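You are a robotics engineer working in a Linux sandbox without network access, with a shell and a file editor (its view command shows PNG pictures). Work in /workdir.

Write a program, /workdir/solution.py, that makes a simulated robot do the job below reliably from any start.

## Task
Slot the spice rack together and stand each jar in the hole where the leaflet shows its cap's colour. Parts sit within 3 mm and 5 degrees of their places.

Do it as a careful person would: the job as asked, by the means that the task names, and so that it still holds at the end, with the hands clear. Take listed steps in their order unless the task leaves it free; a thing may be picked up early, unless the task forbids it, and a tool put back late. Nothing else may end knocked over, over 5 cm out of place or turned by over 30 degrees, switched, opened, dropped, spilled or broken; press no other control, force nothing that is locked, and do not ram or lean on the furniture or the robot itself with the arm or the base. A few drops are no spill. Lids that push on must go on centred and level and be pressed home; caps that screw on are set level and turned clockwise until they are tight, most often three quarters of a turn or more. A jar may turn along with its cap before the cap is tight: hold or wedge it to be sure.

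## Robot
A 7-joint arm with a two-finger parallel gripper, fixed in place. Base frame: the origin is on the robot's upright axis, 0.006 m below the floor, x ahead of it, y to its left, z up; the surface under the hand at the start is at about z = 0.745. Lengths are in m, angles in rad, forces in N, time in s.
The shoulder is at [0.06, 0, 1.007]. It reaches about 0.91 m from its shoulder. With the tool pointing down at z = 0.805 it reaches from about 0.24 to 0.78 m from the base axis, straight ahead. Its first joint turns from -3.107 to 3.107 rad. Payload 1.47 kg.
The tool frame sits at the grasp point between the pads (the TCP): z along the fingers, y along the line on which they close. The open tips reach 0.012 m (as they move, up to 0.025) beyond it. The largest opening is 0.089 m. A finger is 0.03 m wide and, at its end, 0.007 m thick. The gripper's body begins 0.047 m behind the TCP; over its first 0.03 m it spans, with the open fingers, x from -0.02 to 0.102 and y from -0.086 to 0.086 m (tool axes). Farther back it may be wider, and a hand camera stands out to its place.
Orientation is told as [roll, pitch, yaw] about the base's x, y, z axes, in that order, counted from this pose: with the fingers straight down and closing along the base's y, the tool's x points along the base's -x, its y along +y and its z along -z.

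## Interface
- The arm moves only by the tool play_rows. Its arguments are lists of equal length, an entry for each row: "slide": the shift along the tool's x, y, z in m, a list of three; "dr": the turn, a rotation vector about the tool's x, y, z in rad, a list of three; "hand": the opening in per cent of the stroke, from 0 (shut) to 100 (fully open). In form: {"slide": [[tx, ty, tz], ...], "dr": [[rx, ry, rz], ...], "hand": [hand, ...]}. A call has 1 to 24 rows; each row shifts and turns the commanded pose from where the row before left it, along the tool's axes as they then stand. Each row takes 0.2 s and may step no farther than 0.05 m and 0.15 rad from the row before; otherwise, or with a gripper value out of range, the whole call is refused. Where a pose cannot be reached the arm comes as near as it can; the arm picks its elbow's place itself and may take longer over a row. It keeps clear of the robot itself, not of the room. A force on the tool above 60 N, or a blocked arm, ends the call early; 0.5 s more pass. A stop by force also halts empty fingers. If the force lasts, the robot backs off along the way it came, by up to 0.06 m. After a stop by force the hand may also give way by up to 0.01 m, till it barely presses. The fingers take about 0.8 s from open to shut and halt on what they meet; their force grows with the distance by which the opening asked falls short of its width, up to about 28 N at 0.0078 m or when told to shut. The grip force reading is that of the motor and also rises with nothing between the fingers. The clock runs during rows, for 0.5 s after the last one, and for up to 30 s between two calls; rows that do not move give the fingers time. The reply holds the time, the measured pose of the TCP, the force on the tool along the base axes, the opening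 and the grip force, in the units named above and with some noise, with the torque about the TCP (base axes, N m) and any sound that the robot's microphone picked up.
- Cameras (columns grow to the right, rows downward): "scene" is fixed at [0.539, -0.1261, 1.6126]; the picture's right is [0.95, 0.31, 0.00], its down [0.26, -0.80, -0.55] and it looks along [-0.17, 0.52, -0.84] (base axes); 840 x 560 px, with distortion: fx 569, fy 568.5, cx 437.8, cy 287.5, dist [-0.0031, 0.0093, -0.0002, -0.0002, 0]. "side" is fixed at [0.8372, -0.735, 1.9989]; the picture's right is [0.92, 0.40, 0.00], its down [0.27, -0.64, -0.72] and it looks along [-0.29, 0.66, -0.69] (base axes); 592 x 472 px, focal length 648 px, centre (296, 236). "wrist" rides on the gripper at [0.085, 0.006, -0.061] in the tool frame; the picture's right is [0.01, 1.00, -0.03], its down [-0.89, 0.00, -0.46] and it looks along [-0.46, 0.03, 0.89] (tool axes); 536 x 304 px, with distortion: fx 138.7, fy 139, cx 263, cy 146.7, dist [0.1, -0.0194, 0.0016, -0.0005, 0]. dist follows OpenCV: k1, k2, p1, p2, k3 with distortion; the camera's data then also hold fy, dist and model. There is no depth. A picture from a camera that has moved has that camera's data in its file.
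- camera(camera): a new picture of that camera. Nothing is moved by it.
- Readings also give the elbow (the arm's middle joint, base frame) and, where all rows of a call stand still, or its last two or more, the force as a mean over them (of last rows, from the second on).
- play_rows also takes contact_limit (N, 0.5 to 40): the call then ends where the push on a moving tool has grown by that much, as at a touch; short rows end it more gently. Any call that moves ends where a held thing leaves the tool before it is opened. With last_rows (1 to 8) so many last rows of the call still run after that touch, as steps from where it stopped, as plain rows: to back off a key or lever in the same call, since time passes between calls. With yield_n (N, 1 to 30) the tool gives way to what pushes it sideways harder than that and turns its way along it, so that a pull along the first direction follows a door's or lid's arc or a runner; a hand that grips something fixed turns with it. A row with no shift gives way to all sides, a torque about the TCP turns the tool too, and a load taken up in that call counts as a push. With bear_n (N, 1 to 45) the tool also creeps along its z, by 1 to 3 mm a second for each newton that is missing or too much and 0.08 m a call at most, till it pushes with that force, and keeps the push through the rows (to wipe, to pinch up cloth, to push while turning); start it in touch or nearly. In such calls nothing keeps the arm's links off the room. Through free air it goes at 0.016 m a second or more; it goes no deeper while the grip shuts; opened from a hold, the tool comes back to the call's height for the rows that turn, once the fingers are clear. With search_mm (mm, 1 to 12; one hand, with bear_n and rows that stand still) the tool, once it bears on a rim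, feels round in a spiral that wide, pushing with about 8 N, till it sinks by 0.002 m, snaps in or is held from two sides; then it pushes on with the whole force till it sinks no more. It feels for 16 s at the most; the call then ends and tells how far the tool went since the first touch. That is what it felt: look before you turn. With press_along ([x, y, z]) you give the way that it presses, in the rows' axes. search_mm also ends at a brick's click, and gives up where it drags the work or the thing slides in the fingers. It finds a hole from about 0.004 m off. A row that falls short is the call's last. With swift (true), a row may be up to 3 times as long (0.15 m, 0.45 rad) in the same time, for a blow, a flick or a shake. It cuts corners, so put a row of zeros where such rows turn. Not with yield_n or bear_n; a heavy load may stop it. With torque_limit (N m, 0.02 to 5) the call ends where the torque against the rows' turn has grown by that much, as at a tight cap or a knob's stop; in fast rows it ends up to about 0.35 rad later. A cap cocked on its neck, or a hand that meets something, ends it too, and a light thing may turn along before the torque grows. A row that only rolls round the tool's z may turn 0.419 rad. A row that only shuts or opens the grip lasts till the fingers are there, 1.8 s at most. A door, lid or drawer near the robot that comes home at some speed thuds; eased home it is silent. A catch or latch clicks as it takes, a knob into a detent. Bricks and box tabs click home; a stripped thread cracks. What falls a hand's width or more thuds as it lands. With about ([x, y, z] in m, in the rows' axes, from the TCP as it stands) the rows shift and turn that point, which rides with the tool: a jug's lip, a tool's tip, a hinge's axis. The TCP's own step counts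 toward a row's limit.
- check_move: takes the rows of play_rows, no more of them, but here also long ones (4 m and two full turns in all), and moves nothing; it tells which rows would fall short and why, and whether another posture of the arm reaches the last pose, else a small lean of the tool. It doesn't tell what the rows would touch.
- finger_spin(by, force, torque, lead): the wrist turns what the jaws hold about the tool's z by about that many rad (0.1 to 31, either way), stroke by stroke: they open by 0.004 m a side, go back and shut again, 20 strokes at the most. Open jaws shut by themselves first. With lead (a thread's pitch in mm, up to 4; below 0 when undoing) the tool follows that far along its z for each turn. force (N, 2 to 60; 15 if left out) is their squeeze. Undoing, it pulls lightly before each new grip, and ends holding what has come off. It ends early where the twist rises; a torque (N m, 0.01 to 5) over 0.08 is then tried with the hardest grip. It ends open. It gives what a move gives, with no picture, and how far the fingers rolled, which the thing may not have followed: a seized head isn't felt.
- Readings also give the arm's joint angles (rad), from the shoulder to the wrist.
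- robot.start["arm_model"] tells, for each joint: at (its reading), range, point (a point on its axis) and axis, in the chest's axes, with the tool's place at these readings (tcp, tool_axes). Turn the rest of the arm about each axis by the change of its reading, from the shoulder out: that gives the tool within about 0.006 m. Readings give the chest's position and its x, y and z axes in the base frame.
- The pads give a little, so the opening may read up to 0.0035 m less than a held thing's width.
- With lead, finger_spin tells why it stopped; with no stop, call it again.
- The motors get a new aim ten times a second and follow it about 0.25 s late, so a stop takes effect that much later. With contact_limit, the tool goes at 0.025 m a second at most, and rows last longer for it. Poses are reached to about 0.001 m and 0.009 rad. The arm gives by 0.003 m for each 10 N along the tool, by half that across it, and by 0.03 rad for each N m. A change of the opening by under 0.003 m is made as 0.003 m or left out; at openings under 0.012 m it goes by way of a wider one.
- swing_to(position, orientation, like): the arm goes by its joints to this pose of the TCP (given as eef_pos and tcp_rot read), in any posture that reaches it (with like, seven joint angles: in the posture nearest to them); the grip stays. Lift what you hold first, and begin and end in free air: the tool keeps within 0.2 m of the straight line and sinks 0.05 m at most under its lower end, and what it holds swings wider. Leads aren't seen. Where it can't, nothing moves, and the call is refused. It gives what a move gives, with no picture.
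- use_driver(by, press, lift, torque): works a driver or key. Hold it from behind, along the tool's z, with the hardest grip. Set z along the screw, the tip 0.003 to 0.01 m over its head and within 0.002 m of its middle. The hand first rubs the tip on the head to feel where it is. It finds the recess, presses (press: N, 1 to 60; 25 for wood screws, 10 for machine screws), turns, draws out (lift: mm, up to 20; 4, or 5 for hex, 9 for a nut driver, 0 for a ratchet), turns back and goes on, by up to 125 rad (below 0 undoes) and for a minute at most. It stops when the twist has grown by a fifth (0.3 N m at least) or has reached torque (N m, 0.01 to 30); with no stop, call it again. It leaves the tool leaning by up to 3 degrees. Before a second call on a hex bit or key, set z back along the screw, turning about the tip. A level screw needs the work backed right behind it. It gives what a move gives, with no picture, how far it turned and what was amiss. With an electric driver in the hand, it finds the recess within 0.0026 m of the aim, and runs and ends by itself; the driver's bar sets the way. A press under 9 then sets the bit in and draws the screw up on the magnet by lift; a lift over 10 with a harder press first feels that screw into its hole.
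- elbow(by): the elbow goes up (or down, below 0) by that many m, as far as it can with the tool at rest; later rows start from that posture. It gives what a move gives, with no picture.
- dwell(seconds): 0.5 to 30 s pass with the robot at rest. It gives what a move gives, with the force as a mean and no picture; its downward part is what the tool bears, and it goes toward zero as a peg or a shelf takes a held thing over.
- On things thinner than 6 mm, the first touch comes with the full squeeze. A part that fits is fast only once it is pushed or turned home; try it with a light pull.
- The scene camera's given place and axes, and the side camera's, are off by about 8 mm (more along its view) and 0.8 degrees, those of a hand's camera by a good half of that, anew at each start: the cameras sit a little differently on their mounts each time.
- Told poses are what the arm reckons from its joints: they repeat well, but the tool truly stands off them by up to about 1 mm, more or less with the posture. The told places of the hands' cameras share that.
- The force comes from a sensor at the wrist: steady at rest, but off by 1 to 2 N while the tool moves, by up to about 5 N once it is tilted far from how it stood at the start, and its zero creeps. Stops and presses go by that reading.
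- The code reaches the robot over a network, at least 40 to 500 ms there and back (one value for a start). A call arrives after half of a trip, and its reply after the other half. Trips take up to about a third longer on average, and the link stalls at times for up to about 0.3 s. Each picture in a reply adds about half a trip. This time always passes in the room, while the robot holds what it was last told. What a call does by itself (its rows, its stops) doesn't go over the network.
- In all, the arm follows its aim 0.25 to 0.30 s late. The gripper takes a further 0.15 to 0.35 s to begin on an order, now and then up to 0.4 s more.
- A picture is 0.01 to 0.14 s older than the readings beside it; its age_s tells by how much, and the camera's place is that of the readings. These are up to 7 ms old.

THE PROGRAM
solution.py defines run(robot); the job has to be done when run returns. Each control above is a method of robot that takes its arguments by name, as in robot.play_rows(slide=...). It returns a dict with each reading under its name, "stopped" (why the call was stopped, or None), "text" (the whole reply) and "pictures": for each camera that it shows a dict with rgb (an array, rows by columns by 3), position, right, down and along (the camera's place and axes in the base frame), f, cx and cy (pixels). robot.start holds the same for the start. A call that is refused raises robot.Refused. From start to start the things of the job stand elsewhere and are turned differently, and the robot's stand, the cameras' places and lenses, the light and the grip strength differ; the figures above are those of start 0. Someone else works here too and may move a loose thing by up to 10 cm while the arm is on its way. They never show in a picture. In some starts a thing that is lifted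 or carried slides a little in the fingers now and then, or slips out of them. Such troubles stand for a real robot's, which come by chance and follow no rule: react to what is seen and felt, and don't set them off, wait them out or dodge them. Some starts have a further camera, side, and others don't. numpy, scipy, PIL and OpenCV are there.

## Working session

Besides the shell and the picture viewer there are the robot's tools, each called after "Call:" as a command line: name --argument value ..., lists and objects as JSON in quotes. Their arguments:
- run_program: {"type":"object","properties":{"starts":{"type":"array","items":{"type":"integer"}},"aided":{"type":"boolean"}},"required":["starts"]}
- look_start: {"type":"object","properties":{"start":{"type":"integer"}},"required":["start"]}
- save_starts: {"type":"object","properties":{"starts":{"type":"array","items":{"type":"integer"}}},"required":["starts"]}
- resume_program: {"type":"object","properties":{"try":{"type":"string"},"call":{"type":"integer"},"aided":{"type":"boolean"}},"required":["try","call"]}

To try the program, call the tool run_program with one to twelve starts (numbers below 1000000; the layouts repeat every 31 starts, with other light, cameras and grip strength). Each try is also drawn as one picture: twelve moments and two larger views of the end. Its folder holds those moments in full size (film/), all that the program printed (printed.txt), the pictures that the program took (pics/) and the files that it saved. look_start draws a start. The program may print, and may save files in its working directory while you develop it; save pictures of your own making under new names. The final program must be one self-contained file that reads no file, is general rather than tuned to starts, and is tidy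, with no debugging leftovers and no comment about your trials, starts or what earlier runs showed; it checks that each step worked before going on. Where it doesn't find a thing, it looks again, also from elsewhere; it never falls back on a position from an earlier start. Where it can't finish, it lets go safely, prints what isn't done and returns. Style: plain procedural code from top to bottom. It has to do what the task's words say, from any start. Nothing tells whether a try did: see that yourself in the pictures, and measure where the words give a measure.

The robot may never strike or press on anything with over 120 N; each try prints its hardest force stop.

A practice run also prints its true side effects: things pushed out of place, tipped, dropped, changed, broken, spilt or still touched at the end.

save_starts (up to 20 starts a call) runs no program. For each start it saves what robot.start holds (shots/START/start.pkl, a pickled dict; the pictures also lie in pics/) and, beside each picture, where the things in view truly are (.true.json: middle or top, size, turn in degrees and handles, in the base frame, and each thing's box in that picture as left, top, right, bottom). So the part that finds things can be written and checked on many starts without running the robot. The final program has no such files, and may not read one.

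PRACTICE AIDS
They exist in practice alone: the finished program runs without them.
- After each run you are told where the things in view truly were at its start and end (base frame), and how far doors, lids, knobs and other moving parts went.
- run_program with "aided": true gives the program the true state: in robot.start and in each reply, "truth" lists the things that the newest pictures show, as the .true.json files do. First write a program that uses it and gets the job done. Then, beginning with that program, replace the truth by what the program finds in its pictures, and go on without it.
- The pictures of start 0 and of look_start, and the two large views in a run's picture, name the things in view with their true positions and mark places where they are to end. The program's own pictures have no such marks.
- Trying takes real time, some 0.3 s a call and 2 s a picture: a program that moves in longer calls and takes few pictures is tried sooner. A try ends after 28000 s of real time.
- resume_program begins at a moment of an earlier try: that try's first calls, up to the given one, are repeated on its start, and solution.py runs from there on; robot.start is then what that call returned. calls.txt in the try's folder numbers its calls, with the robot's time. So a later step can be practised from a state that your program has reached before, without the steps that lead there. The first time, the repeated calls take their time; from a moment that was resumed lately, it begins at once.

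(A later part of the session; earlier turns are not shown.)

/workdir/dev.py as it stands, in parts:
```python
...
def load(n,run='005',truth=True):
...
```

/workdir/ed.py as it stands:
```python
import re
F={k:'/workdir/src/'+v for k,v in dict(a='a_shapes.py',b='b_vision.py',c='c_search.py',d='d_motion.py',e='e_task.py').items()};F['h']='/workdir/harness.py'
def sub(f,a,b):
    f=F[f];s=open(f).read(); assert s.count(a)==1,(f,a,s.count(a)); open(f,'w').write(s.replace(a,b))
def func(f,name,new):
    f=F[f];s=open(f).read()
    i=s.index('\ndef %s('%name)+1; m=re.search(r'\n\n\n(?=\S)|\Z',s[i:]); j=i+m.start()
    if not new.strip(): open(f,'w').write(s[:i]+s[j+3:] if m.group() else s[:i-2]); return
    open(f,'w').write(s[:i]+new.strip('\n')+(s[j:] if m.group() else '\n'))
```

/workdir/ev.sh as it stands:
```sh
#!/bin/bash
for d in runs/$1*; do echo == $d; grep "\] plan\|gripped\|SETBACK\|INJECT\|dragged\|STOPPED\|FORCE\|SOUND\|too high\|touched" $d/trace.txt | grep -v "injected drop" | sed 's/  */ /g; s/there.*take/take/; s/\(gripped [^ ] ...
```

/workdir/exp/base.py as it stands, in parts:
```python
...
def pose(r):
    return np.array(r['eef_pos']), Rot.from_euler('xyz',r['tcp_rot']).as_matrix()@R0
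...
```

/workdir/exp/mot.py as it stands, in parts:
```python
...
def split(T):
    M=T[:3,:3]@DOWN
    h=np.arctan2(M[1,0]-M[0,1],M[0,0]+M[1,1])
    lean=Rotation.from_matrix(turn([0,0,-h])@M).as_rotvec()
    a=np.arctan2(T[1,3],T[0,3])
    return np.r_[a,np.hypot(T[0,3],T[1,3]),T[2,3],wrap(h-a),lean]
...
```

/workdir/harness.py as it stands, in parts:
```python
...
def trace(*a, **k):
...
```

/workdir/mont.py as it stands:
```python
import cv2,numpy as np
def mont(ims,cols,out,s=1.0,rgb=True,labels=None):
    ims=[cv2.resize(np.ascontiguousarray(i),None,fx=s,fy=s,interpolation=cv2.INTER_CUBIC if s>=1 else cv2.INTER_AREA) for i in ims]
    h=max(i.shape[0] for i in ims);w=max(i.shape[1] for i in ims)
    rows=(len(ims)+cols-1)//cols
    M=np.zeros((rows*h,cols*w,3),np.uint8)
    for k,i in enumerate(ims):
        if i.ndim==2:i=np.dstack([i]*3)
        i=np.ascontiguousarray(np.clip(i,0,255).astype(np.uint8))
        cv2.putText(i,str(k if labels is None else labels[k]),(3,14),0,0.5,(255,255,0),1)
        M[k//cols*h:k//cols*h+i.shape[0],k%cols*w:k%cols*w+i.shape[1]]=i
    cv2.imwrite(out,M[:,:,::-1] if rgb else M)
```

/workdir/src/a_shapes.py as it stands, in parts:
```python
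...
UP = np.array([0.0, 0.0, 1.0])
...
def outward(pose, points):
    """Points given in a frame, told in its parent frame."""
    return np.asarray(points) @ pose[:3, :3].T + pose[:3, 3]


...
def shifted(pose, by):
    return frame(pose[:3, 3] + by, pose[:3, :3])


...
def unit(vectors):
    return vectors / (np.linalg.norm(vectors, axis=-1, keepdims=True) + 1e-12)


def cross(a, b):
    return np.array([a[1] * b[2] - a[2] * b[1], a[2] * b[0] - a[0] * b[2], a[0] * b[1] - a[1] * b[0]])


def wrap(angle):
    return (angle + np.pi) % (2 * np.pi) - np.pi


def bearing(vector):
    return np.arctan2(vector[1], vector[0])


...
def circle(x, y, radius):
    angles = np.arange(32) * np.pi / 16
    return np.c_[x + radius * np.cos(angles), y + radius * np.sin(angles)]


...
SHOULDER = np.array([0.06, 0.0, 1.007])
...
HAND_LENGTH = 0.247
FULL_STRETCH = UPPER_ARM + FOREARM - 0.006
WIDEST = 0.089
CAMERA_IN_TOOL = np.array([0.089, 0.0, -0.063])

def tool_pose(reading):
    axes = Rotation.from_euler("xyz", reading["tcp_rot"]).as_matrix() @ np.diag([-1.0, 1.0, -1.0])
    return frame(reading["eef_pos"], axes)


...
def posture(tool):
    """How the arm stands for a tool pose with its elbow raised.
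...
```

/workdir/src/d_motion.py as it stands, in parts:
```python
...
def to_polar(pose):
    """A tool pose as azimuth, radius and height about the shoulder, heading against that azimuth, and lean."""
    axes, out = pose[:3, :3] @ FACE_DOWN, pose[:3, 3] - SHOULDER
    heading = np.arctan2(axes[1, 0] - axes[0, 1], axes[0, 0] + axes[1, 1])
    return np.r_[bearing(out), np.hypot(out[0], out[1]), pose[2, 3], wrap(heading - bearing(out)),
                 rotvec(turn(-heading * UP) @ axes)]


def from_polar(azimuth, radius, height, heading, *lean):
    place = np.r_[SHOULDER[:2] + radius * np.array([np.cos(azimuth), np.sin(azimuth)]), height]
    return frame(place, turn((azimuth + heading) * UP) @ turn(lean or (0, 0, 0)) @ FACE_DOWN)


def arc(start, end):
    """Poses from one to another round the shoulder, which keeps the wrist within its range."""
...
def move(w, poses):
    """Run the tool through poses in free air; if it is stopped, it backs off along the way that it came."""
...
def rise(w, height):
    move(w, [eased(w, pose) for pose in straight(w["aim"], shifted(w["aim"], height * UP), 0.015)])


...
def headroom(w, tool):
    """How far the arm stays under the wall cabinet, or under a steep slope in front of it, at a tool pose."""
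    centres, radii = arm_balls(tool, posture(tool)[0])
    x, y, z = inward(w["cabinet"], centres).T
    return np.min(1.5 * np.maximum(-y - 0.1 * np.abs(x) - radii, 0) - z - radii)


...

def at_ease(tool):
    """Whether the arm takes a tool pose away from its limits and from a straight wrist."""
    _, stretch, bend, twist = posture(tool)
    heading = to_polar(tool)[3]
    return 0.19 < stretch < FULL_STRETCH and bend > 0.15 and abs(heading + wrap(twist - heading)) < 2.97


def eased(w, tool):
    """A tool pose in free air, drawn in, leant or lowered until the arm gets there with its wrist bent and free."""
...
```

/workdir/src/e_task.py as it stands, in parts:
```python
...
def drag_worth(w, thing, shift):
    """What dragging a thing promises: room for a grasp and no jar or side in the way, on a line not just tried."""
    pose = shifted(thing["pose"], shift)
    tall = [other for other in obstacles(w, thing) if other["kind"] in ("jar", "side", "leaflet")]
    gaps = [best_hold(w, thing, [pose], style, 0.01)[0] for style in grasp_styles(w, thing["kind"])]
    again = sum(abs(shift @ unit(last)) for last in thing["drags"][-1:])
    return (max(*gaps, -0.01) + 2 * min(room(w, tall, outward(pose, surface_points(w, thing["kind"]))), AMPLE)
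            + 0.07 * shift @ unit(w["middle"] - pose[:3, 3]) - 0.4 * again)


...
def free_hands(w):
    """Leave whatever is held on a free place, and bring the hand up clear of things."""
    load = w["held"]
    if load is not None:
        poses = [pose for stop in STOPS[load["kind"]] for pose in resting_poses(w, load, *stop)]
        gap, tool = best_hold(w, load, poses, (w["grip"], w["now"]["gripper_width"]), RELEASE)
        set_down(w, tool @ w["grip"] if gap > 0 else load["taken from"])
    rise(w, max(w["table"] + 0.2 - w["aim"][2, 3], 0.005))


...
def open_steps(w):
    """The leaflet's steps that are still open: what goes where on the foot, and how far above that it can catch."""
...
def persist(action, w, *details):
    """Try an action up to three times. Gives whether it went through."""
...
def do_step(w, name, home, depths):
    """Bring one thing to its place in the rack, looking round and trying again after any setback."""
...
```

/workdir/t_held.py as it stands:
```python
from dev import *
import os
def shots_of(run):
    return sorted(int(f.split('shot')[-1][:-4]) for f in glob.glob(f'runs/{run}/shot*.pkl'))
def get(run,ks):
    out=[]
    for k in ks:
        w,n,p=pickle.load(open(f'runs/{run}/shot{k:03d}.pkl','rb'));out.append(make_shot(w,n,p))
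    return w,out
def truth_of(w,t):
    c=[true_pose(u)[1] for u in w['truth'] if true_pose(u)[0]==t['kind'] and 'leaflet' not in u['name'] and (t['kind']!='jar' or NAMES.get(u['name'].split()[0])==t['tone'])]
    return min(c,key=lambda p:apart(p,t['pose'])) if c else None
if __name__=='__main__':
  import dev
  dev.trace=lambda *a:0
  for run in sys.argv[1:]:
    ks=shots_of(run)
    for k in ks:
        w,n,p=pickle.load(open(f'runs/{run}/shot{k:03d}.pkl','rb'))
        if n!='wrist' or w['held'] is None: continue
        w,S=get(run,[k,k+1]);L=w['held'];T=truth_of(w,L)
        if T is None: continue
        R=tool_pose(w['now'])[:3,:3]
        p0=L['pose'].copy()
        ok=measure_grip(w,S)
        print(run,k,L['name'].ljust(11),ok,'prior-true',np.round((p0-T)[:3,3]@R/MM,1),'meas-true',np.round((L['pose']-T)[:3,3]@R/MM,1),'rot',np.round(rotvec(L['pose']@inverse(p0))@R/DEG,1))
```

Call:
run_program --starts '[39,38,40]' --aided true

```text
start 39: the program ran to its end; ended at 370 s after 153 calls; force stops 0; side effects: none; picture: runs/032_start39/film.png
truly, at the start (base frame, m): spice rack foot middle [0.392, 0.448, 0.745], turned -56.0 degrees; stepped side middle [0.145, 0.489, 0.8], turned 129.0 degrees; jar holder middle [0.112, 0.655, 0.755], turned -135.0 degrees; stepped side middle [0.266, 0.587, 0.8], turned 129.0 degrees; jar holder middle [0.169, 0.591, 0.755], turned -134.0 degrees; riser board middle [0.307, 0.367, 0.776], turned 127.0 degrees; step shelf middle [0.246, 0.322, 0.755], turned 128.0 degrees; basil jar middle [0.397, 0.08, 0.787], turned 69.0 degrees; chilli jar middle [0.441, 0.243, 0.787], turned 15.0 degrees; cumin jar middle [0.635, 0.347, 0.78], turned 89.0 degrees; sumac jar middle [0.454, 0.127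, 0.787], turned -162.0 degrees; ginger jar middle [0.531, 0.316, 0.787], turned -94.0 degrees; paprika jar middle [0.593, 0.177, 0.78], turned -71.0 degrees; garlic jar middle [0.35, 0.157, 0.787], turned -24.0 degrees; salt jar middle [0.482, 0.287, 0.787], turned 151.0 degrees; turmeric jar middle [0.488, 0.193, 0.787], turned -38.0 degrees
truly, at the end (base frame, m): spice rack foot middle [0.393, 0.45, 0.745], turned -56.0 degrees; stepped side middle [0.464, 0.346, 0.798], turned -56.0 degrees; jar holder middle [0.112, 0.655, 0.755], turned -135.0 degrees; stepped side middle [0.321, 0.555, 0.798], turned -56.0 degrees; jar holder middle [0.169, 0.591, 0.755], turned -134.0 degrees; riser board middle [0.406, 0.459, 0.774], turned 124.0 degrees; step shelf middle [0.246, 0.322, 0.755], turned 127.0 degrees; basil jar middle [0.397, 0.08, 0.787], turned 69.0 degrees; chilli jar middle [0.441, 0.243, 0.787], turned 15.0 degrees; cumin jar middle [0.635, 0.347, 0.78], turned 89.0 degrees; sumac jar middle [0.454, 0.127, 0.787], turned -162.0 degrees; ginger jar middle [0.531, 0.316, 0.787], turned -94.0 degrees; paprika jar middle [0.593, 0.177, 0.78], turned -71.0 degrees; garlic jar middle [0.35, 0.157, 0.787], turned -24.0 degrees; salt jar middle [0.482, 0.287, 0.787], turned 151.0 degrees; turmeric jar middle [0.488, 0.193, 0.787], turned -38.0 degrees
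Setback: the riser has slipped out of the fingers.
Setback: injected drop.
CRASH SystemError('last step')

start 38: the program ran to its end; ended at 476 s after 160 calls; force stops 0; side effects: none; picture: runs/032_start38/film.png
truly, at the start (base frame, m): spice rack foot middle [0.262, 0.476, 0.752], turned -33.0 degrees; stepped side middle [-0.011, 0.481, 0.802], turned 138.0 degrees; jar holder middle [-0.055, 0.623, 0.761], turned -131.0 degrees; stepped side middle [0.101, 0.591, 0.802], turned 141.0 degrees; jar holder middle [0.005, 0.572, 0.761], turned -134.0 degrees; riser board middle [0.203, 0.365, 0.78], turned 137.0 degrees; step shelf middle [0.16, 0.32, 0.761], turned -45.0 degrees; sumac jar middle [0.482, 0.401, 0.792], turned -114.0 degrees; chilli jar middle [0.274, 0.139, 0.784], turned -169.0 degrees; cumin jar middle [0.369, 0.576, 0.784], turned -162.0 degrees; garlic jar middle [0.345, 0.244, 0.792], turned -147.0 degrees; ginger jar middle [0.371, 0.3, 0.792], turned 155.0 degrees; paprika jar middle [0.593, 0.496, 0.784], turned -31.0 degrees; salt jar middle [0.422, 0.362, 0.792], turned 113.0 degrees; pepper jar middle [0.439, 0.256, 0.792], turned -71.0 degrees; basil jar middle [0.333, 0.113, 0.784], turned -50.0 degrees
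truly, at the end (base frame, m): spice rack foot middle [0.262, 0.476, 0.752], turned -33.0 degrees; stepped side middle [0.36, 0.413, 0.8], turned -33.0 degrees; jar holder middle [-0.055, 0.622, 0.761], turned -131.0 degrees; stepped side middle [0.164, 0.541, 0.8], turned -33.0 degrees; jar holder middle [0.005, 0.572, 0.761], turned -134.0 degrees; riser board middle [0.124, 0.353, 0.767], turned -167.0 degrees; step shelf middle [0.159, 0.319, 0.761], turned -47.0 degrees; sumac jar middle [0.482, 0.401, 0.792], turned -114.0 degrees; chilli jar middle [0.274, 0.139, 0.784], turned -169.0 degrees; cumin jar middle [0.369, 0.576, 0.784], turned -162.0 degrees; garlic jar middle [0.345, 0.244, 0.792], turned -147.0 degrees; ginger jar middle [0.371, 0.3, 0.792], turned 155.0 degrees; paprika jar middle [0.593, 0.496, 0.784], turned -31.0 degrees; salt jar middle [0.422, 0.362, 0.792], turned 113.0 degrees; pepper jar middle [0.439, 0.256, 0.792], turned -71.0 degrees; basil jar middle [0.333, 0.113, 0.784], turned -50.0 degrees
Setback: injected drop.
Setback: the riser has slipped out of the fingers.
Setback: the fingers met something on their way to the riser.
Setback: the arm did not get where it was sent (out of reach).
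Setback: the arm did not get where it was sent (out of reach).
Setback: the arm did not get where it was sent (out of reach).
Setback: the arm did not get where it was sent (out of reach).
Setback: the arm did not get where it was sent (out of reach).
Setback: the arm did not get where it was sent (out of reach).
Setback: the arm did not get where it was sent (out of reach).
Setback: the arm did not get where it was sent (out of reach).
Setback: the arm did not get where it was sent (out of reach).
CRASH SystemError('last step')

start 40: the program ran to its end; ended at 1110 s after 315 calls; force stops 0; side effects: rack riser was dropped, not set down; picture: runs/032_start40/film.png
truly, at the start (base frame, m): spice rack foot middle [0.28, 0.551, 0.752], turned -46.0 degrees; stepped side middle [-0.004, 0.564, 0.804], turned 135.0 degrees; jar holder middle [-0.051, 0.717, 0.762], turned 55.0 degrees; stepped side middle [0.084, 0.671, 0.804], turned 136.0 degrees; jar holder middle [0.006, 0.66, 0.762], turned 53.0 degrees; riser board middle [0.17, 0.436, 0.782], turned 140.0 degrees; step shelf middle [0.124, 0.382, 0.762], turned -35.0 degrees; salt jar middle [0.41, 0.296, 0.793], turned 60.0 degrees; chilli jar middle [0.377, 0.356, 0.793], turned 121.0 degrees; cumin jar middle [0.367, 0.684, 0.785], turned 12.0 degrees; pepper jar middle [0.445, 0.538, 0.785], turned -159.0 degrees; ginger jar middle [0.362, 0.269, 0.793], turned 113.0 degrees; paprika jar middle [0.62, 0.498, 0.785], turned -169.0 degrees; sumac jar middle [0.232, 0.23, 0.785], turned -16.0 degrees; basil jar middle [0.523, 0.311, 0.785], turned 92.0 degrees; garlic jar middle [0.324, 0.199, 0.793], turned 3.0 degrees
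truly, at the end (base frame, m): spice rack foot middle [0.282, 0.555, 0.752], turned -48.0 degrees; stepped side middle [0.203, 0.644, 0.802], turned -48.0 degrees; jar holder middle [-0.074, 0.736, 0.762], turned 56.0 degrees; stepped side middle [0.361, 0.466, 0.802], turned -48.0 degrees; jar holder middle [-0.015, 0.68, 0.762], turned 54.0 degrees; riser board middle [0.206, 0.477, 0.747], turned 138.0 degrees; step shelf middle [0.123, 0.386, 0.762], turned -36.0 degrees; salt jar middle [0.41, 0.296, 0.793], turned 60.0 degrees; chilli jar middle [0.377, 0.356, 0.793], turned 121.0 degrees; cumin jar middle [0.367, 0.684, 0.785], turned 12.0 degrees; pepper jar middle [0.445, 0.538, 0.785], turned -159.0 degrees; ginger jar middle [0.362, 0.269, 0.793], turned 113.0 degrees; paprika jar middle [0.62, 0.498, 0.785], turned -169.0 degrees; sumac jar middle [0.232, 0.23, 0.785], turned -16.0 degrees; basil jar middle [0.523, 0.311, 0.785], turned 92.0 degrees; garlic jar middle [0.324, 0.199, 0.793], turned 3.0 degrees
Setback: injected drop.
Setback: the fingers met something on their way to the side.
Setback: the side has slipped out of the fingers.
Setback: injected drop.
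Setback: the fingers did not close on the riser.
Setback: the fingers did not close on the riser.
Setback: the fingers did not close on the riser.
Setback: the fingers did not close on the riser.
CRASH SystemError('last step')
```

```bash
cd /workdir && ./ev.sh 032_start40 70 | grep -v "direct r[01] gap\|gripped 0.00\|SETBACK $" | tr '\n' '|' | sed 's/SETBACK did not close on the riser//g'; echo; sed -n '/INJECT/,$p' runs/032_start38/trace.txt | grep -v "refit\|match" | cut -c1-190 | head -32; tail -22 runs/032_start38/calls.txt | cut -c1-200 | head -12
```

```text
== runs/032_start40|[37] INJECT drop side 0.082 [-23.264 -16.594]|[80] plan side None|[83] dragged [-0.024 0.014 0. ] [-1.1, -1.0, 6.9] None|[97] plan side None|[101] dragged [-0. 0.028 0. ] [0.4, 0.7, 5.5] None|[112] plan side None|[116] dragged [-0.028 -0. 0. ] [-1.0, -1.0, 6.7] None|[127] plan side STOP r20 gap 1.3 |[131] touched [0.3 0.4 9.1]|[131] SETBACK met something on their way to the side|[143] plan side STOP r21 gap 1.0 |[148] touched [-0. 0.5 0.6]|[150] gripped 0.0392 0.039 [0.3, -0.8, 0.0]|[160] plan side direct r12 gap 4.3 |[166] gripped 0.0392 0.039 [-0.6, -0.6, -0.7]|[168] STOPPED stopped in row 5: the held thing left the tool; the comm|[168] SETBACK the side has slipped out of the fingers|[180] plan side direct r13 gap 6.8 |[185] gripped 0.0392 0.039 [-0.6, -0.5, -0.4]|[211] INJECT drop riser 0.07 [ 1.11 -7.321]|[226] plan riser STOP r13 gap -0.8 |[230] touched [0.7 0.4 5.9]|[232] gripped 0.0519 0.0599 [1.0, 0.0, 0.6]|[233] |[244] plan riser STOP r12 gap -1.4 |[249] touched [0.6 0.9 5.7]|[251] gripped 0.0519 0.0599 [1.2, 0.1, 0.7]|[252] |[264] plan riser STOP r15 gap -1.0 |[267] dragged [-0.014 0.024 0. ] [0.3, 1.1, 6.3] None|[278] plan riser STOP r13 gap 1.3 |[282] touched [ 0.1 -0. 6.7]|[284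] gripped 0.0519 0.0599 [1.2, 0.3, 2.7]|[285] |[296] plan riser STOP r12 gap 0.7 |[301] touched [ 0.1 -0.2 6.5]|[303] gripped 0.0519 0.0599 [1.2, 0.2, 2.8]|[304] |
[90] INJECT drop riser 0.042 [-23.394 -32.839]
[94] SETBACK injected drop
[105] plan riser STOP rank 13 gap 3.6 there 11.2 slack 0.008 take [ 1.31  0.43  0.78  0.95 -0.02  0.  ] leave [1.63 0.33 0.79 1.77 0.   0.  ]
[110] gripped 0.0592 0.059 [-0.1, 0.0, 0.2] [0.01, 0.0, 0.0]
[112] STOPPED stopped in row 4: the held thing left the tool; the commanded pose is now the measured one
[112] SETBACK the riser has slipped out of the fingers
[123] plan riser STOP rank 12 gap 0.9 there 11.7 slack 0.008 take [ 1.33  0.43  0.78 -2.19  0.01  0.  ] leave [ 1.63  0.33  0.79 -1.4  -0.   -0.  ]
[129] gripped 0.0592 0.059 [-0.1, -0.4, 0.3] [0.0, -0.06, -0.01]
[137] plan riser STOP rank 16 gap 11.7 there 10.2 slack 0.008 take [ 1.66  0.33  0.78 -1.43  0.01 -1.01] leave [1.25 0.53 0.95 2.89 0.   0.56]
[138] elbow [2.964, -0.239, -0.845, 2.566, -0.944, 1.279, 2.484]
[142] touched [-0.9 -0.1 83.3]
[142] SETBACK the fingers met something on their way to the riser
[144] SETBACK free_hands the arm did not get where it was sent (out of reach)
[146] SETBACK free_hands the arm did not get where it was sent (out of reach)
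[148] SETBACK free_hands the arm did not get where it was sent (out of reach)
[150] SETBACK inspect the arm did not get where it was sent (out of reach)
[152] SETBACK inspect the arm did not get where it was sent (out of reach)
[154] SETBACK inspect the arm did not get where it was sent (out of reach)
[156] SETBACK stand_back the arm did not get where it was sent (out of reach)
[158] SETBACK stand_back the arm did not get where it was sent (out of reach)
[160] SETBACK stand_back the arm did not get where it was sent (out of reach)
[160] CRASH Traceback (most recent call last):
  File "solution.py", line 1919, in run
    try: _run(rb)
         ~~~~^^^^
  File "solution.py", line 1811, in run
    if not do_step(w, name, home, depths) and (w["held"] is not None or "jar" not in name):
           ~~~~~~~^^^^^^^^^^^^^^^^^^^^^^^
  File "solution.py", line 1864, in do_step
    if _D['step'] > LAST: raise SystemError('last step')
                          ^^^^^^^^^^^^^^^^^^^^^^^^^^^^^^
SystemError: last step
139 443.3 s elbow
140 443.8 s camera
141 444.4 s camera
142 449.2 s play_rows
143 450.5 s play_rows
144 452.1 s play_rows
145 453.3 s play_rows
146 455.0 s play_rows
147 456.3 s play_rows
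148 457.9 s play_rows
149 459.7 s play_rows
150 461.0 s play_rows
```

```bash
cd /workdir && cat > solution.py <<'E'
def run(robot):
    s=robot.start
    print(s['joint angles'],s['eef_pos'],s['tcp_rot'],s['elbow'])
    r=robot.play_rows(slide=[[0.008,0,-0.005]]*4,dr=[[0,0,0]]*4,hand=[70]*4)
    print(r['text'][:700])
    print(robot.check_move(slide=[[0.008,0,-0.005]]*2,dr=[[0,0,0]]*2,hand=[70]*2)['text'][:500])
    for by in (0.1,-0.03):
        try:
            r=robot.elbow(by=by);print(by,r['joint angles'],r['elbow'],r['text'][:100])
        except robot.Refused as e: print(e)
    try:
        p=list(s['eef_pos']);p[2]+=0.15
        r=robot.swing_to(position=p,orientation=s['tcp_rot'],like=[1.66,-0.5,0,2.2,0,1.4,0]);print(r['joint angles'],r['eef_pos'],r['stopped'])
    except robot.Refused as e: print(e)
E
python3 - <<'E'
import pickle
for k in (135,140):
    try:
        w=pickle.load(open('/workdir/runs/032_start38/shot%03d.pkl'%k,'rb'))[0];print(w['now']['joint angles'],w['now']['elbow'],w['now']['eef_pos'])
    except Exception as e: print(e)
import glob
st=pickle.load(open(glob.glob('/workdir/shots/*/start.pkl')[0],'rb'));print([j['range'] for j in st['arm_model']['joints']] if 'joints' in st['arm_model'] else str(st['arm_model'])[:900])
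E
```

```text
[Errno 2] No such file or directory: '/workdir/runs/032_start38/shot135.pkl'
[2.964, -0.239, -0.845, 2.567, -0.944, 1.278, 2.484] [0.1021, 0.0319, 1.3] [0.0328, 0.3322, 0.8822]
{'at': [0.98, -0.185, 0.01117, 1.90415, 0.00175, 1.42244, -2.15147], 'range': [[-3.05433, 3.05433], [-2.02458, 2.05949], [-3.05433, 3.05433], [-0.05236, 3.15905], [-3.05433, 3.05433], [-1.65806, 3.10669], [-3.05433, 3.05433]], 'point': [[0.06, 0.0, 0.0], [0.06, 0.0, 0.0], [0.03, -0.0448, 0.288], [0.0582, -0.0016, 0.2977], [0.25, 0.2914, 0.3237], [0.25, 0.2914, 0.3237], [0.2917, 0.355, 0.2266]], 'axis': [[0.0, 0.0, 1.0], [-0.8305, 0.557, 0.0], [-0.1025, -0.1528, 0.9829], [-0.8366, 0.5478, -0.0021], [0.542, 0.8272, -0.1479], [-0.8365, 0.548, -0.0004], [0.0003, -0.0003, -1.0]], 'slides': [False, False, False, False, False, False, False], 'tcp': [0.2917, 0.3549, 0.0768], 'tool_axes': [[-1.0, -0.0007, -0.0003], [-0.0007, 1.0, -0.0003], [0.0003, -0.0003, -1.0]]}
```

Call:
resume_program --try "032_start38" --call 142 --aided true

```text
start 38: the program ran to its end; ended at 455 s after 5 calls; force stops 0; side effects: none; picture: runs/033_start38/film.png
truly, at the start (base frame, m): spice rack foot middle [0.262, 0.476, 0.752], turned -33.0 degrees; stepped side middle [-0.011, 0.481, 0.802], turned 138.0 degrees; jar holder middle [-0.055, 0.623, 0.761], turned -131.0 degrees; stepped side middle [0.101, 0.591, 0.802], turned 141.0 degrees; jar holder middle [0.005, 0.572, 0.761], turned -134.0 degrees; riser board middle [0.203, 0.365, 0.78], turned 137.0 degrees; step shelf middle [0.16, 0.32, 0.761], turned -45.0 degrees; sumac jar middle [0.482, 0.401, 0.792], turned -114.0 degrees; chilli jar middle [0.274, 0.139, 0.784], turned -169.0 degrees; cumin jar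 middle [0.369, 0.576, 0.784], turned -162.0 degrees; garlic jar middle [0.345, 0.244, 0.792], turned -147.0 degrees; ginger jar middle [0.371, 0.3, 0.792], turned 155.0 degrees; paprika jar middle [0.593, 0.496, 0.784], turned -31.0 degrees; salt jar middle [0.422, 0.362, 0.792], turned 113.0 degrees; pepper jar middle [0.439, 0.256, 0.792], turned -71.0 degrees; basil jar middle [0.333, 0.113, 0.784], turned -50.0 degrees
truly, at the end (base frame, m): spice rack foot middle [0.262, 0.476, 0.752], turned -33.0 degrees; stepped side middle [0.36, 0.413, 0.8], turned -33.0 degrees; jar holder middle [-0.055, 0.622, 0.761], turned -131.0 degrees; stepped side middle [0.164, 0.541, 0.8], turned -33.0 degrees; jar holder middle [0.005, 0.572, 0.761], turned -134.0 degrees; riser board middle [0.124, 0.353, 0.767], turned -167.0 degrees; step shelf middle [0.159, 0.319, 0.761], turned -47.0 degrees; sumac jar middle [0.482, 0.401, 0.792], turned -114.0 degrees; chilli jar middle [0.274, 0.139, 0.784], turned -169.0 degrees; cumin jar middle [0.369, 0.576, 0.784], turned -162.0 degrees; garlic jar middle [0.345, 0.244, 0.792], turned -147.0 degrees; ginger jar middle [0.371, 0.3, 0.792], turned 155.0 degrees; paprika jar middle [0.593, 0.496, 0.784], turned -31.0 degrees; salt jar middle [0.422, 0.362, 0.792], turned 113.0 degrees; pepper jar middle [0.439, 0.256, 0.792], turned -71.0 degrees; basil jar middle [0.333, 0.113, 0.784], turned -50.0 degrees
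[3.018, -0.175, -0.904, 2.576, -0.934, 1.211, 2.51] [0.0285, 0.3309, 0.8641] [-0.009, 0.768, -2.92] [0.0838, 0.039, 1.3011]
time: 451.1
eef_pos: [0.0376, 0.3326, 0.9003]
tcp_rot: [-0.01, 0.766, -2.92]
ft_force: [-1.2, 0.6, -0.6]
moment: [-0.05, -0.19, -0.1]
gripper_width: 0.0621
gripper_force: 0.0
joint angles: [2.923, -0.304, -0.799, 2.559, -0.953, 1.342, 2.456]
elbow: [0.12, 0.0252, 1.298]
joints allow a turn about the tool's z of: [0.175, -5.411]
chest position: [-0.0001, -0.0, 1.007]
chest axes: [[1.0, 0.0, 0.0], [0.0, 1.0, 0.0], [0.0, 0.0, 1.0]]
every row is in reach
0.1 [2.925, -0.302, -0.799, 2.557, -0.951, 1.344, 2.456] [0.1189, 0.0249, 1.2981] time: 452.9
eef_pos: [0.0378, 0.3327, 0.9005]
tcp_rot: [-0.009, 0.768, -2.92]
ft_force: [-1.3, 0.8, 
-0.03 [2.925, -0.302, -0.799, 2.557, -0.951, 1.344, 2.456] [0.1189, 0.0249, 1.2981] time: 454.3
eef_pos: [0.0378, 0.3327, 0.9005]
tcp_rot: [-0.009, 0.768, -2.92]
ft_force: [-1.1, 0.8, 
it found no way there; nothing moved
```

```bash
cd /workdir && cat > /tmp/q5.py <<'E'
import sys; sys.path.insert(0,'/workdir')
from t_held import *
w=pickle.load(open('runs/032_start38/shot140.pkl','rb'))[0]
print(to_polar(w['aim']),posture(w['aim'])[1:],headroom(w,w['aim']),posture(w['aim'])[0])
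T=tool_pose(dict(eef_pos=[0.0285, 0.3309, 0.8641],tcp_rot=[-0.009, 0.768, -2.92]))
for h in (0,0.03,0.08):
    P=shifted(T,h*UP);print(to_polar(P),posture(P)[1:],headroom(w,P),to_polar(eased(w,P)))
P=from_polar(1.66,0.33,0.78,-1.43,0.01,-1.01);print(posture(P),headroom(w,P))
E
python3 /tmp/q5.py; grep -c . runs/032_start38/printed.txt; for d in runs/02[23]*; do python3 - $d <<'E'
import sys,re,ast
L=[ast.literal_eval(l[l.rindex('['):]) for l in open(sys.argv[1]+'/trace.txt') if 'STEP' in l or '] elbow' in l]
print(sys.argv[1][9:],max(abs(l[0]) for l in L),max(abs(l[2]) for l in L),end=' | ')
E
done
```

```text
[ 1.654  0.333  0.882 -1.43   0.012 -0.774  0.   ] (np.float64(0.3019685443004178), np.float64(0.6175272848041488), np.float64(-2.3962530359032197)) 0.700608904436909 [0.057 0.005 1.305]
[ 1.666  0.332  0.864 -1.44   0.007 -0.768  0.   ] (np.float64(0.3011874293646083), np.float64(0.6001989398468185), np.float64(-2.433321000483631)) 0.6963536732973097 [ 1.666  0.332  0.864 -1.44   0.007 -0.768  0.   ]
[ 1.666  0.332  0.894 -1.44   0.007 -0.768  0.   ] (np.float64(0.30636480617084677), np.float64(0.6456952817188767), np.float64(-2.363268892074567)) 0.7032251916895503 [ 1.666  0.332  0.894 -1.44   0.007 -0.768  0.   ]
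[ 1.666  0.332  0.944 -1.44   0.007 -0.768  0.   ] (np.float64(0.3212506103396588), np.float64(0.7048151507222418), np.float64(-2.2588600135540844)) 0.7137227905439276 [ 1.666  0.332  0.944 -1.44   0.007 -0.768  0.   ]
13
start16 1.684 0.859 | start17 0.92 1.025 | start18 1.426 0.635 | start19 1.115 0.763 | start20 1.635 0.803 | start21 1.532 0.813 | start31 1.541 0.841 | start42 2.276 1.585 | start44 2.616 1.801 | start45 1.456 0.789 | start46 0.703 0.808 | start64 0.885 0.726 | start65 1.559 0.991 | start68 1.47 0.717 | start69 1.34 0.955 | Traceback (most recent call last):
  File "/tmp/q5.py", line 8, in <module>
    P=from_polar(1.66,0.33,0.78,-1.43,0.01,-1.01);print(posture(P),headroom(w,P))
  File "/workdir/src/d_motion.py", line 28, in from_polar
    return frame(place, turn((azimuth + heading) * UP) @ turn(lean or (0, 0, 0)) @ FACE_DOWN)
                                                         ~~~~^^^^^^^^^^^^^^^^^^^
  File "/workdir/src/a_shapes.py", line 19, in turn
    return cv2.Rodrigues(np.asarray(vector, float))[0]
           ~~~~~~~~~~~~~^^^^^^^^^^^^^^^^^^^^^^^^^^^
cv2.error: OpenCV(4.12.0) /io/opencv/modules/calib3d/src/calibration_base.cpp:131: error: (-2:Unspecified error) in function 'void cv::Rodrigues(cv::InputArray, cv::OutputArray, cv::OutputArray)'
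> Input matrix must be 1x3 or 3x1 for a rotation vector, or 3x3 for a rotation matrix:
>     '((srcSz == Size(3, 1) || srcSz == Size(1, 3)) && srccn == 1) || (srcSz == Size(1, 1) && srccn == 3) || (srcSz == Size(3, 3) && srccn == 1)'
> where
>     'srcSz' is [1 x 2]
```

```bash
cd /workdir && cat src/a_shapes.py > solution.py && cat >> solution.py <<'E'
def run(robot):
    s=robot.start
    up=tool_pose(s)[2,:3]
    rows=dict(slide=[(0.0132*up).tolist()]*6+[[0,0,0]]*2,dr=[[0,0,0]]*8,hand=[75]*8)
    print(robot.check_move(**rows)['text'][:500])
    r=robot.play_rows(**rows)
    print(r['joint angles'],r['eef_pos'],r['tcp_rot'],r['stopped'],[l for l in r['text'].split('\n') if 'row' in l])
    try:
        p=list(r['eef_pos']);p[2]+=0.15
        r=robot.swing_to(position=p,orientation=[0,0,-1.5],like=[1.66,-0.5,0,2.2,0,1.4,0]);print(r['joint angles'],r['eef_pos'],r['stopped'])
    except robot.Refused as e: print(e)
E
sed -n 136,150p runs/032_start38/calls.txt | tr '\n' '|'
```

```text
136 431.8 s play_rows|137 434.1 s play_rows|138 441.9 s play_rows|139 443.3 s elbow|140 443.8 s camera|141 444.4 s camera|142 449.2 s play_rows|143 450.5 s play_rows|144 452.1 s play_rows|145 453.3 s play_rows|146 455.0 s play_rows|147 456.3 s play_rows|148 457.9 s play_rows|149 459.7 s play_rows|150 461.0 s play_rows|
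```

Call:
resume_program --try "032_start38" --call 142 --aided true

```text
start 38: the program ran to its end; ended at 455 s after 3 calls; force stops 0; side effects: none; picture: runs/034_start38/film.png
truly, at the start (base frame, m): spice rack foot middle [0.262, 0.476, 0.752], turned -33.0 degrees; stepped side middle [-0.011, 0.481, 0.802], turned 138.0 degrees; jar holder middle [-0.055, 0.623, 0.761], turned -131.0 degrees; stepped side middle [0.101, 0.591, 0.802], turned 141.0 degrees; jar holder middle [0.005, 0.572, 0.761], turned -134.0 degrees; riser board middle [0.203, 0.365, 0.78], turned 137.0 degrees; step shelf middle [0.16, 0.32, 0.761], turned -45.0 degrees; sumac jar middle [0.482, 0.401, 0.792], turned -114.0 degrees; chilli jar middle [0.274, 0.139, 0.784], turned -169.0 degrees; cumin jar middle [0.369, 0.576, 0.784], turned -162.0 degrees; garlic jar middle [0.345, 0.244, 0.792], turned -147.0 degrees; ginger jar middle [0.371, 0.3, 0.792], turned 155.0 degrees; paprika jar middle [0.593, 0.496, 0.784], turned -31.0 degrees; salt jar middle [0.422, 0.362, 0.792], turned 113.0 degrees; pepper jar middle [0.439, 0.256, 0.792], turned -71.0 degrees; basil jar middle [0.333, 0.113, 0.784], turned -50.0 degrees
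truly, at the end (base frame, m): spice rack foot middle [0.262, 0.476, 0.752], turned -33.0 degrees; stepped side middle [0.36, 0.413, 0.8], turned -33.0 degrees; jar holder middle [-0.055, 0.622, 0.761], turned -131.0 degrees; stepped side middle [0.164, 0.541, 0.8], turned -33.0 degrees; jar holder middle [0.005, 0.572, 0.761], turned -134.0 degrees; riser board middle [0.124, 0.353, 0.767], turned -167.0 degrees; step shelf middle [0.159, 0.319, 0.761], turned -47.0 degrees; sumac jar middle [0.482, 0.401, 0.792], turned -114.0 degrees; chilli jar middle [0.274, 0.139, 0.784], turned -169.0 degrees; cumin jar middle [0.369, 0.576, 0.784], turned -162.0 degrees; garlic jar middle [0.345, 0.244, 0.792], turned -147.0 degrees; ginger jar middle [0.371, 0.3, 0.792], turned 155.0 degrees; paprika jar middle [0.593, 0.496, 0.784], turned -31.0 degrees; salt jar middle [0.422, 0.362, 0.792], turned 113.0 degrees; pepper jar middle [0.439, 0.256, 0.792], turned -71.0 degrees; basil jar middle [0.333, 0.113, 0.784], turned -50.0 degrees
would fall short: row 1, 2, 3, 4, 5, 6 (row 1: the arm would meet the robot's body; short by 0.013 m and 0.0 rad; no clear posture reaches the last pose from here; it does with the tool turned by [0.175, -0.157, 0.122] rad about the base axes)
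[3.018, -0.175, -0.904, 2.576, -0.935, 1.211, 2.51] [0.0284, 0.331, 0.8642] [-0.009, 0.768, -2.92] None ["out of reach, approached as far as the arm can: row 1 (row 1: the arm would meet the robot's body; short by 0.013 m and 0.0 rad)"]
[1.693, -0.496, -0.023, 2.372, -0.01, 1.265, 0.038] [0.028, 0.3312, 1.0138] None
```

```bash
cd /workdir && ls runs/034_start38/film | head -20; python3 -c "
import cv2,glob
from mont import mont
F=sorted(glob.glob('runs/034_start38/film/*'))
mont([cv2.imread(F[0]),cv2.imread('start0/pics/000_side.png')],2,'v/a.png',0.9,rgb=False)"
```

```text
00_444s.png
01_444s.png
02_444s.png
03_444s.png
04_444s.png
05_444s.png
06_455s.png
07_455s.png
08_455s.png
09_455s.png
10_455s.png
11_455s.png
```

View /workdir/v/a.png

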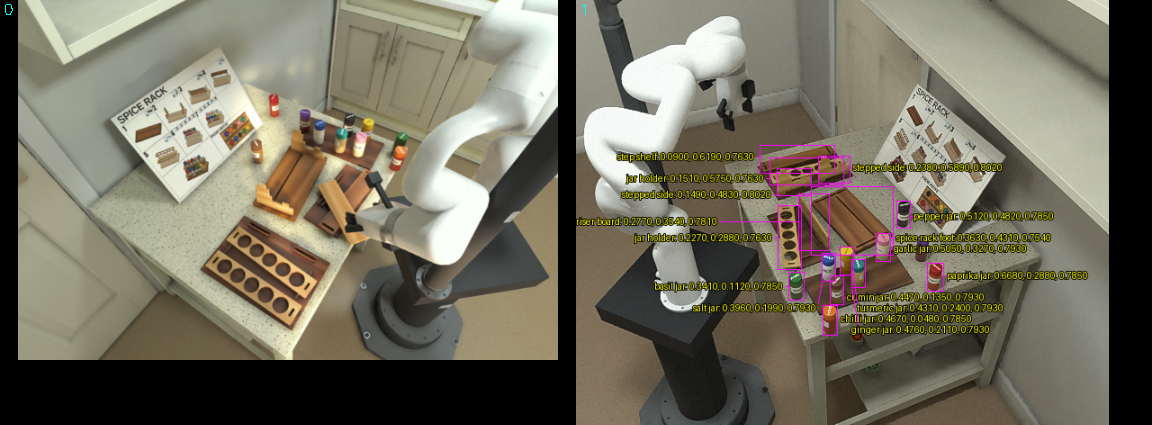

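```bash
cd /workdir && cat > /tmp/q6.py <<'E'
import sys; sys.path.insert(0,'/workdir')
from dev import *
ims=[];L=[]
X,Y=map(float,sys.argv[1:3])
for f in sorted(glob.glob('shots/*/start.pkl')):
    st=pickle.load(open(f,'rb'))
    for n in ('side','scene'):
        p=st['pictures'].get(n)
        if p is None: continue
        A=np.array([p['right'],p['down'],p['along']]);C=np.array(p['position'])
        s=unit(np.cross(UP,np.array([X,Y,0])-C))
        im=np.ascontiguousarray(p['rgb']).astype(np.uint8);cnt=0
        for z in np.arange(0.1,1.6,0.1):
          for o in (-0.05,0.05):
            q=A@(np.array([X,Y,z])+o*s-C);u,v=p['f']*q[:2]/q[2]+[p['cx'],p['cy']]
            if q[2]>0 and 0<u<im.shape[1] and 0<v<im.shape[0]: cv2.circle(im,(int(u),int(v)),3,(255,0,255),-1);cnt+=1
        if cnt>16: ims.append(cv2.resize(im,(390,int(390*im.shape[0]/im.shape[1])),interpolation=cv2.INTER_AREA));L.append(f.split('/')[1]+n)
print(len(ims));mont(ims[:8],4,'v/a.png',labels=L)
E
python3 /tmp/q6.py -0.27 0.32
```

```text
13
```

View /workdir/v/a.png

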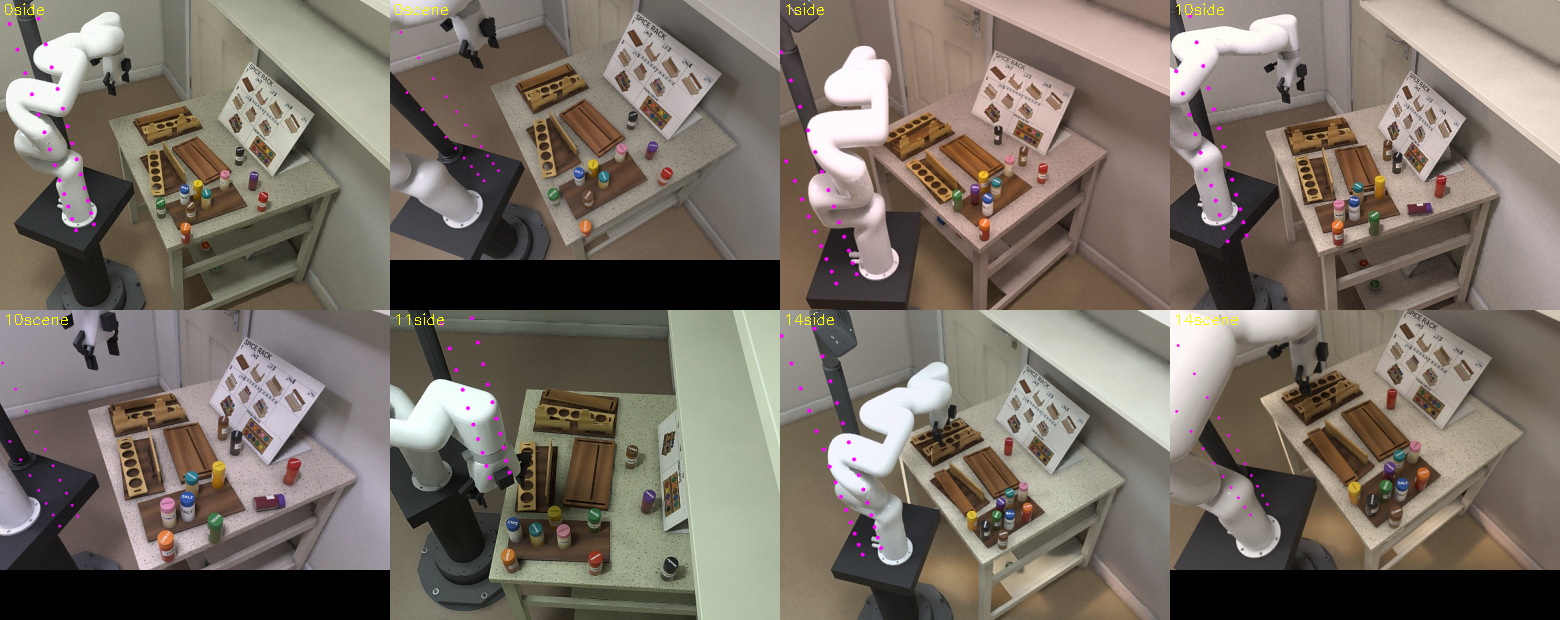

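```bash
cd /workdir && python3 - <<'E'
from dev import *
obs=[('0','scene',(450-390,152)),('0','side',(25,22)),('11','side',(415-390,12)),('10','scene',(22,460-310)),('14','side',(832-780,365-310)),('1','side',(795-780,65)),('14','scene',(1213-1170,455-310))]
A=[];b=[]
for s,n,(u,v) in obs:
    p=pickle.load(open(f'shots/{s}/start.pkl','rb'))['pictures'][n];k=p['rgb'].shape[1]/390
    d=np.array(p['along'])+np.array(p['right'])*(u*k-p['cx'])/p['f']+np.array(p['down'])*(v*k-p['cy'])/p['f']
    nn=unit(np.array([-d[1],d[0]]));A.append(nn);b.append(nn@p['position'][:2])
x=np.linalg.lstsq(A,b,rcond=None)[0];print(x,np.array(A)@x-b)
E
```

```text
[-0.087  0.155] [-0.003 -0.005 -0.004  0.017  0.015 -0.009 -0.012]
```

```bash
cd /workdir && cat > /tmp/e.py <<'E'
import sys; sys.path.insert(0,'/workdir')
from ed import *
sub('a','''WIDEST = 0.089
''','''MAST_AZIMUTH = 1.8  # farther round to the left, the forearm comes near the mast on the robot's base
WIDEST = 0.089
''')
func('d','at_ease','''def at_ease(tool):
    """Whether the arm takes a tool pose away from its limits and from a straight wrist, not leaning to its mast."""
    _, stretch, bend, twist = posture(tool)
    azimuth, _, _, heading = to_polar(tool)[:4]
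    return (0.19 < stretch < FULL_STRETCH and bend > 0.15 and abs(heading + wrap(twist - heading)) < 2.97
            and bearing(outward(tool, -HAND_LENGTH * UP) - SHOULDER) < max(MAST_AZIMUTH, azimuth + 0.05))
''')
sub('e','''    rise(w, max(w["table"] + 0.2 - w["aim"][2, 3], 0.005))
''','''    azimuth, radius, height, heading = to_polar(w["aim"])[:4]
    try:
        rise(w, max(w["table"] + 0.2 - height, 0.005))
    except RuntimeError:  # a leaning arm may be barred by the robot's own body
        move(w, arc(w["aim"], eased(w, from_polar(azimuth, radius, w["table"] + 0.26, heading))))
''')
sub('e','''    """What dragging a thing promises: room for a grasp and no jar or side in the way, on a line not just tried."""''',
'''    """What dragging a thing promises: room for a grasp, and nothing tall in the way.

    A drag across the thing, towards the middle of the table and on a line not just tried, is preferred.
    """''')
sub('e','''            + 0.07 * shift @ unit(w["middle"] - pose[:3, 3]) - 0.4 * again)''',
'''            + 0.4 * abs(shift @ pose[:3, 1]) + 0.07 * shift @ unit(w["middle"] - pose[:3, 3]) - 0.4 * again)''')
E
python3 /tmp/e.py; cat src/*.py > solution.py; cat >> solution.py <<'E'
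import pickle
def trace(*a,**k): pass
def run(robot):
    w=pickle.load(open('/workdir/runs/032_start38/shot141.pkl','rb'))[0]
    w.update(robot=robot,now=robot.start,aim=tool_pose(robot.start))
    for name,home,depths in open_steps(w)[:1]:
        print(persist(free_hands,w),w['now']['joint angles'])
        print(persist(look_round,w),w['now']['joint angles'])
        print(do_step(w,name,home,depths))
E
```

```text
(no output)
```

Call:
resume_program --try "032_start38" --call 142 --aided true

```text
start 38: the program ran to its end; ended at 687 s after 84 calls; force stops 0; side effects: none; picture: runs/035_start38/film.png
truly, at the start (base frame, m): spice rack foot middle [0.262, 0.476, 0.752], turned -33.0 degrees; stepped side middle [-0.011, 0.481, 0.802], turned 138.0 degrees; jar holder middle [-0.055, 0.623, 0.761], turned -131.0 degrees; stepped side middle [0.101, 0.591, 0.802], turned 141.0 degrees; jar holder middle [0.005, 0.572, 0.761], turned -134.0 degrees; riser board middle [0.203, 0.365, 0.78], turned 137.0 degrees; step shelf middle [0.16, 0.32, 0.761], turned -45.0 degrees; sumac jar middle [0.482, 0.401, 0.792], turned -114.0 degrees; chilli jar middle [0.274, 0.139, 0.784], turned -169.0 degrees; cumin jar middle [0.369, 0.576, 0.784], turned -162.0 degrees; garlic jar middle [0.345, 0.244, 0.792], turned -147.0 degrees; ginger jar middle [0.371, 0.3, 0.792], turned 155.0 degrees; paprika jar middle [0.593, 0.496, 0.784], turned -31.0 degrees; salt jar middle [0.422, 0.362, 0.792], turned 113.0 degrees; pepper jar middle [0.439, 0.256, 0.792], turned -71.0 degrees; basil jar middle [0.333, 0.113, 0.784], turned -50.0 degrees
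truly, at the end (base frame, m): spice rack foot middle [0.262, 0.476, 0.752], turned -33.0 degrees; stepped side middle [0.36, 0.412, 0.8], turned -33.0 degrees; jar holder middle [-0.055, 0.622, 0.761], turned -131.0 degrees; stepped side middle [0.163, 0.54, 0.8], turned -33.0 degrees; jar holder middle [0.005, 0.572, 0.761], turned -134.0 degrees; riser board middle [0.27, 0.489, 0.779], turned 147.0 degrees; step shelf middle [0.159, 0.319, 0.761], turned -47.0 degrees; sumac jar middle [0.482, 0.401, 0.792], turned -114.0 degrees; chilli jar middle [0.274, 0.139, 0.784], turned -169.0 degrees; cumin jar middle [0.369, 0.576, 0.784], turned -162.0 degrees; garlic jar middle [0.345, 0.244, 0.792], turned -147.0 degrees; ginger jar middle [0.371, 0.3, 0.792], turned 155.0 degrees; paprika jar middle [0.593, 0.496, 0.784], turned -31.0 degrees; salt jar middle [0.422, 0.362, 0.792], turned 113.0 degrees; pepper jar middle [0.439, 0.256, 0.792], turned -71.0 degrees; basil jar middle [0.333, 0.113, 0.784], turned -50.0 degrees
True [2.698, -0.771, -0.789, 2.372, -0.529, 1.396, 1.948]
True [2.065, -0.44, -0.379, 2.398, -0.169, 1.162, -1.107]
True
```

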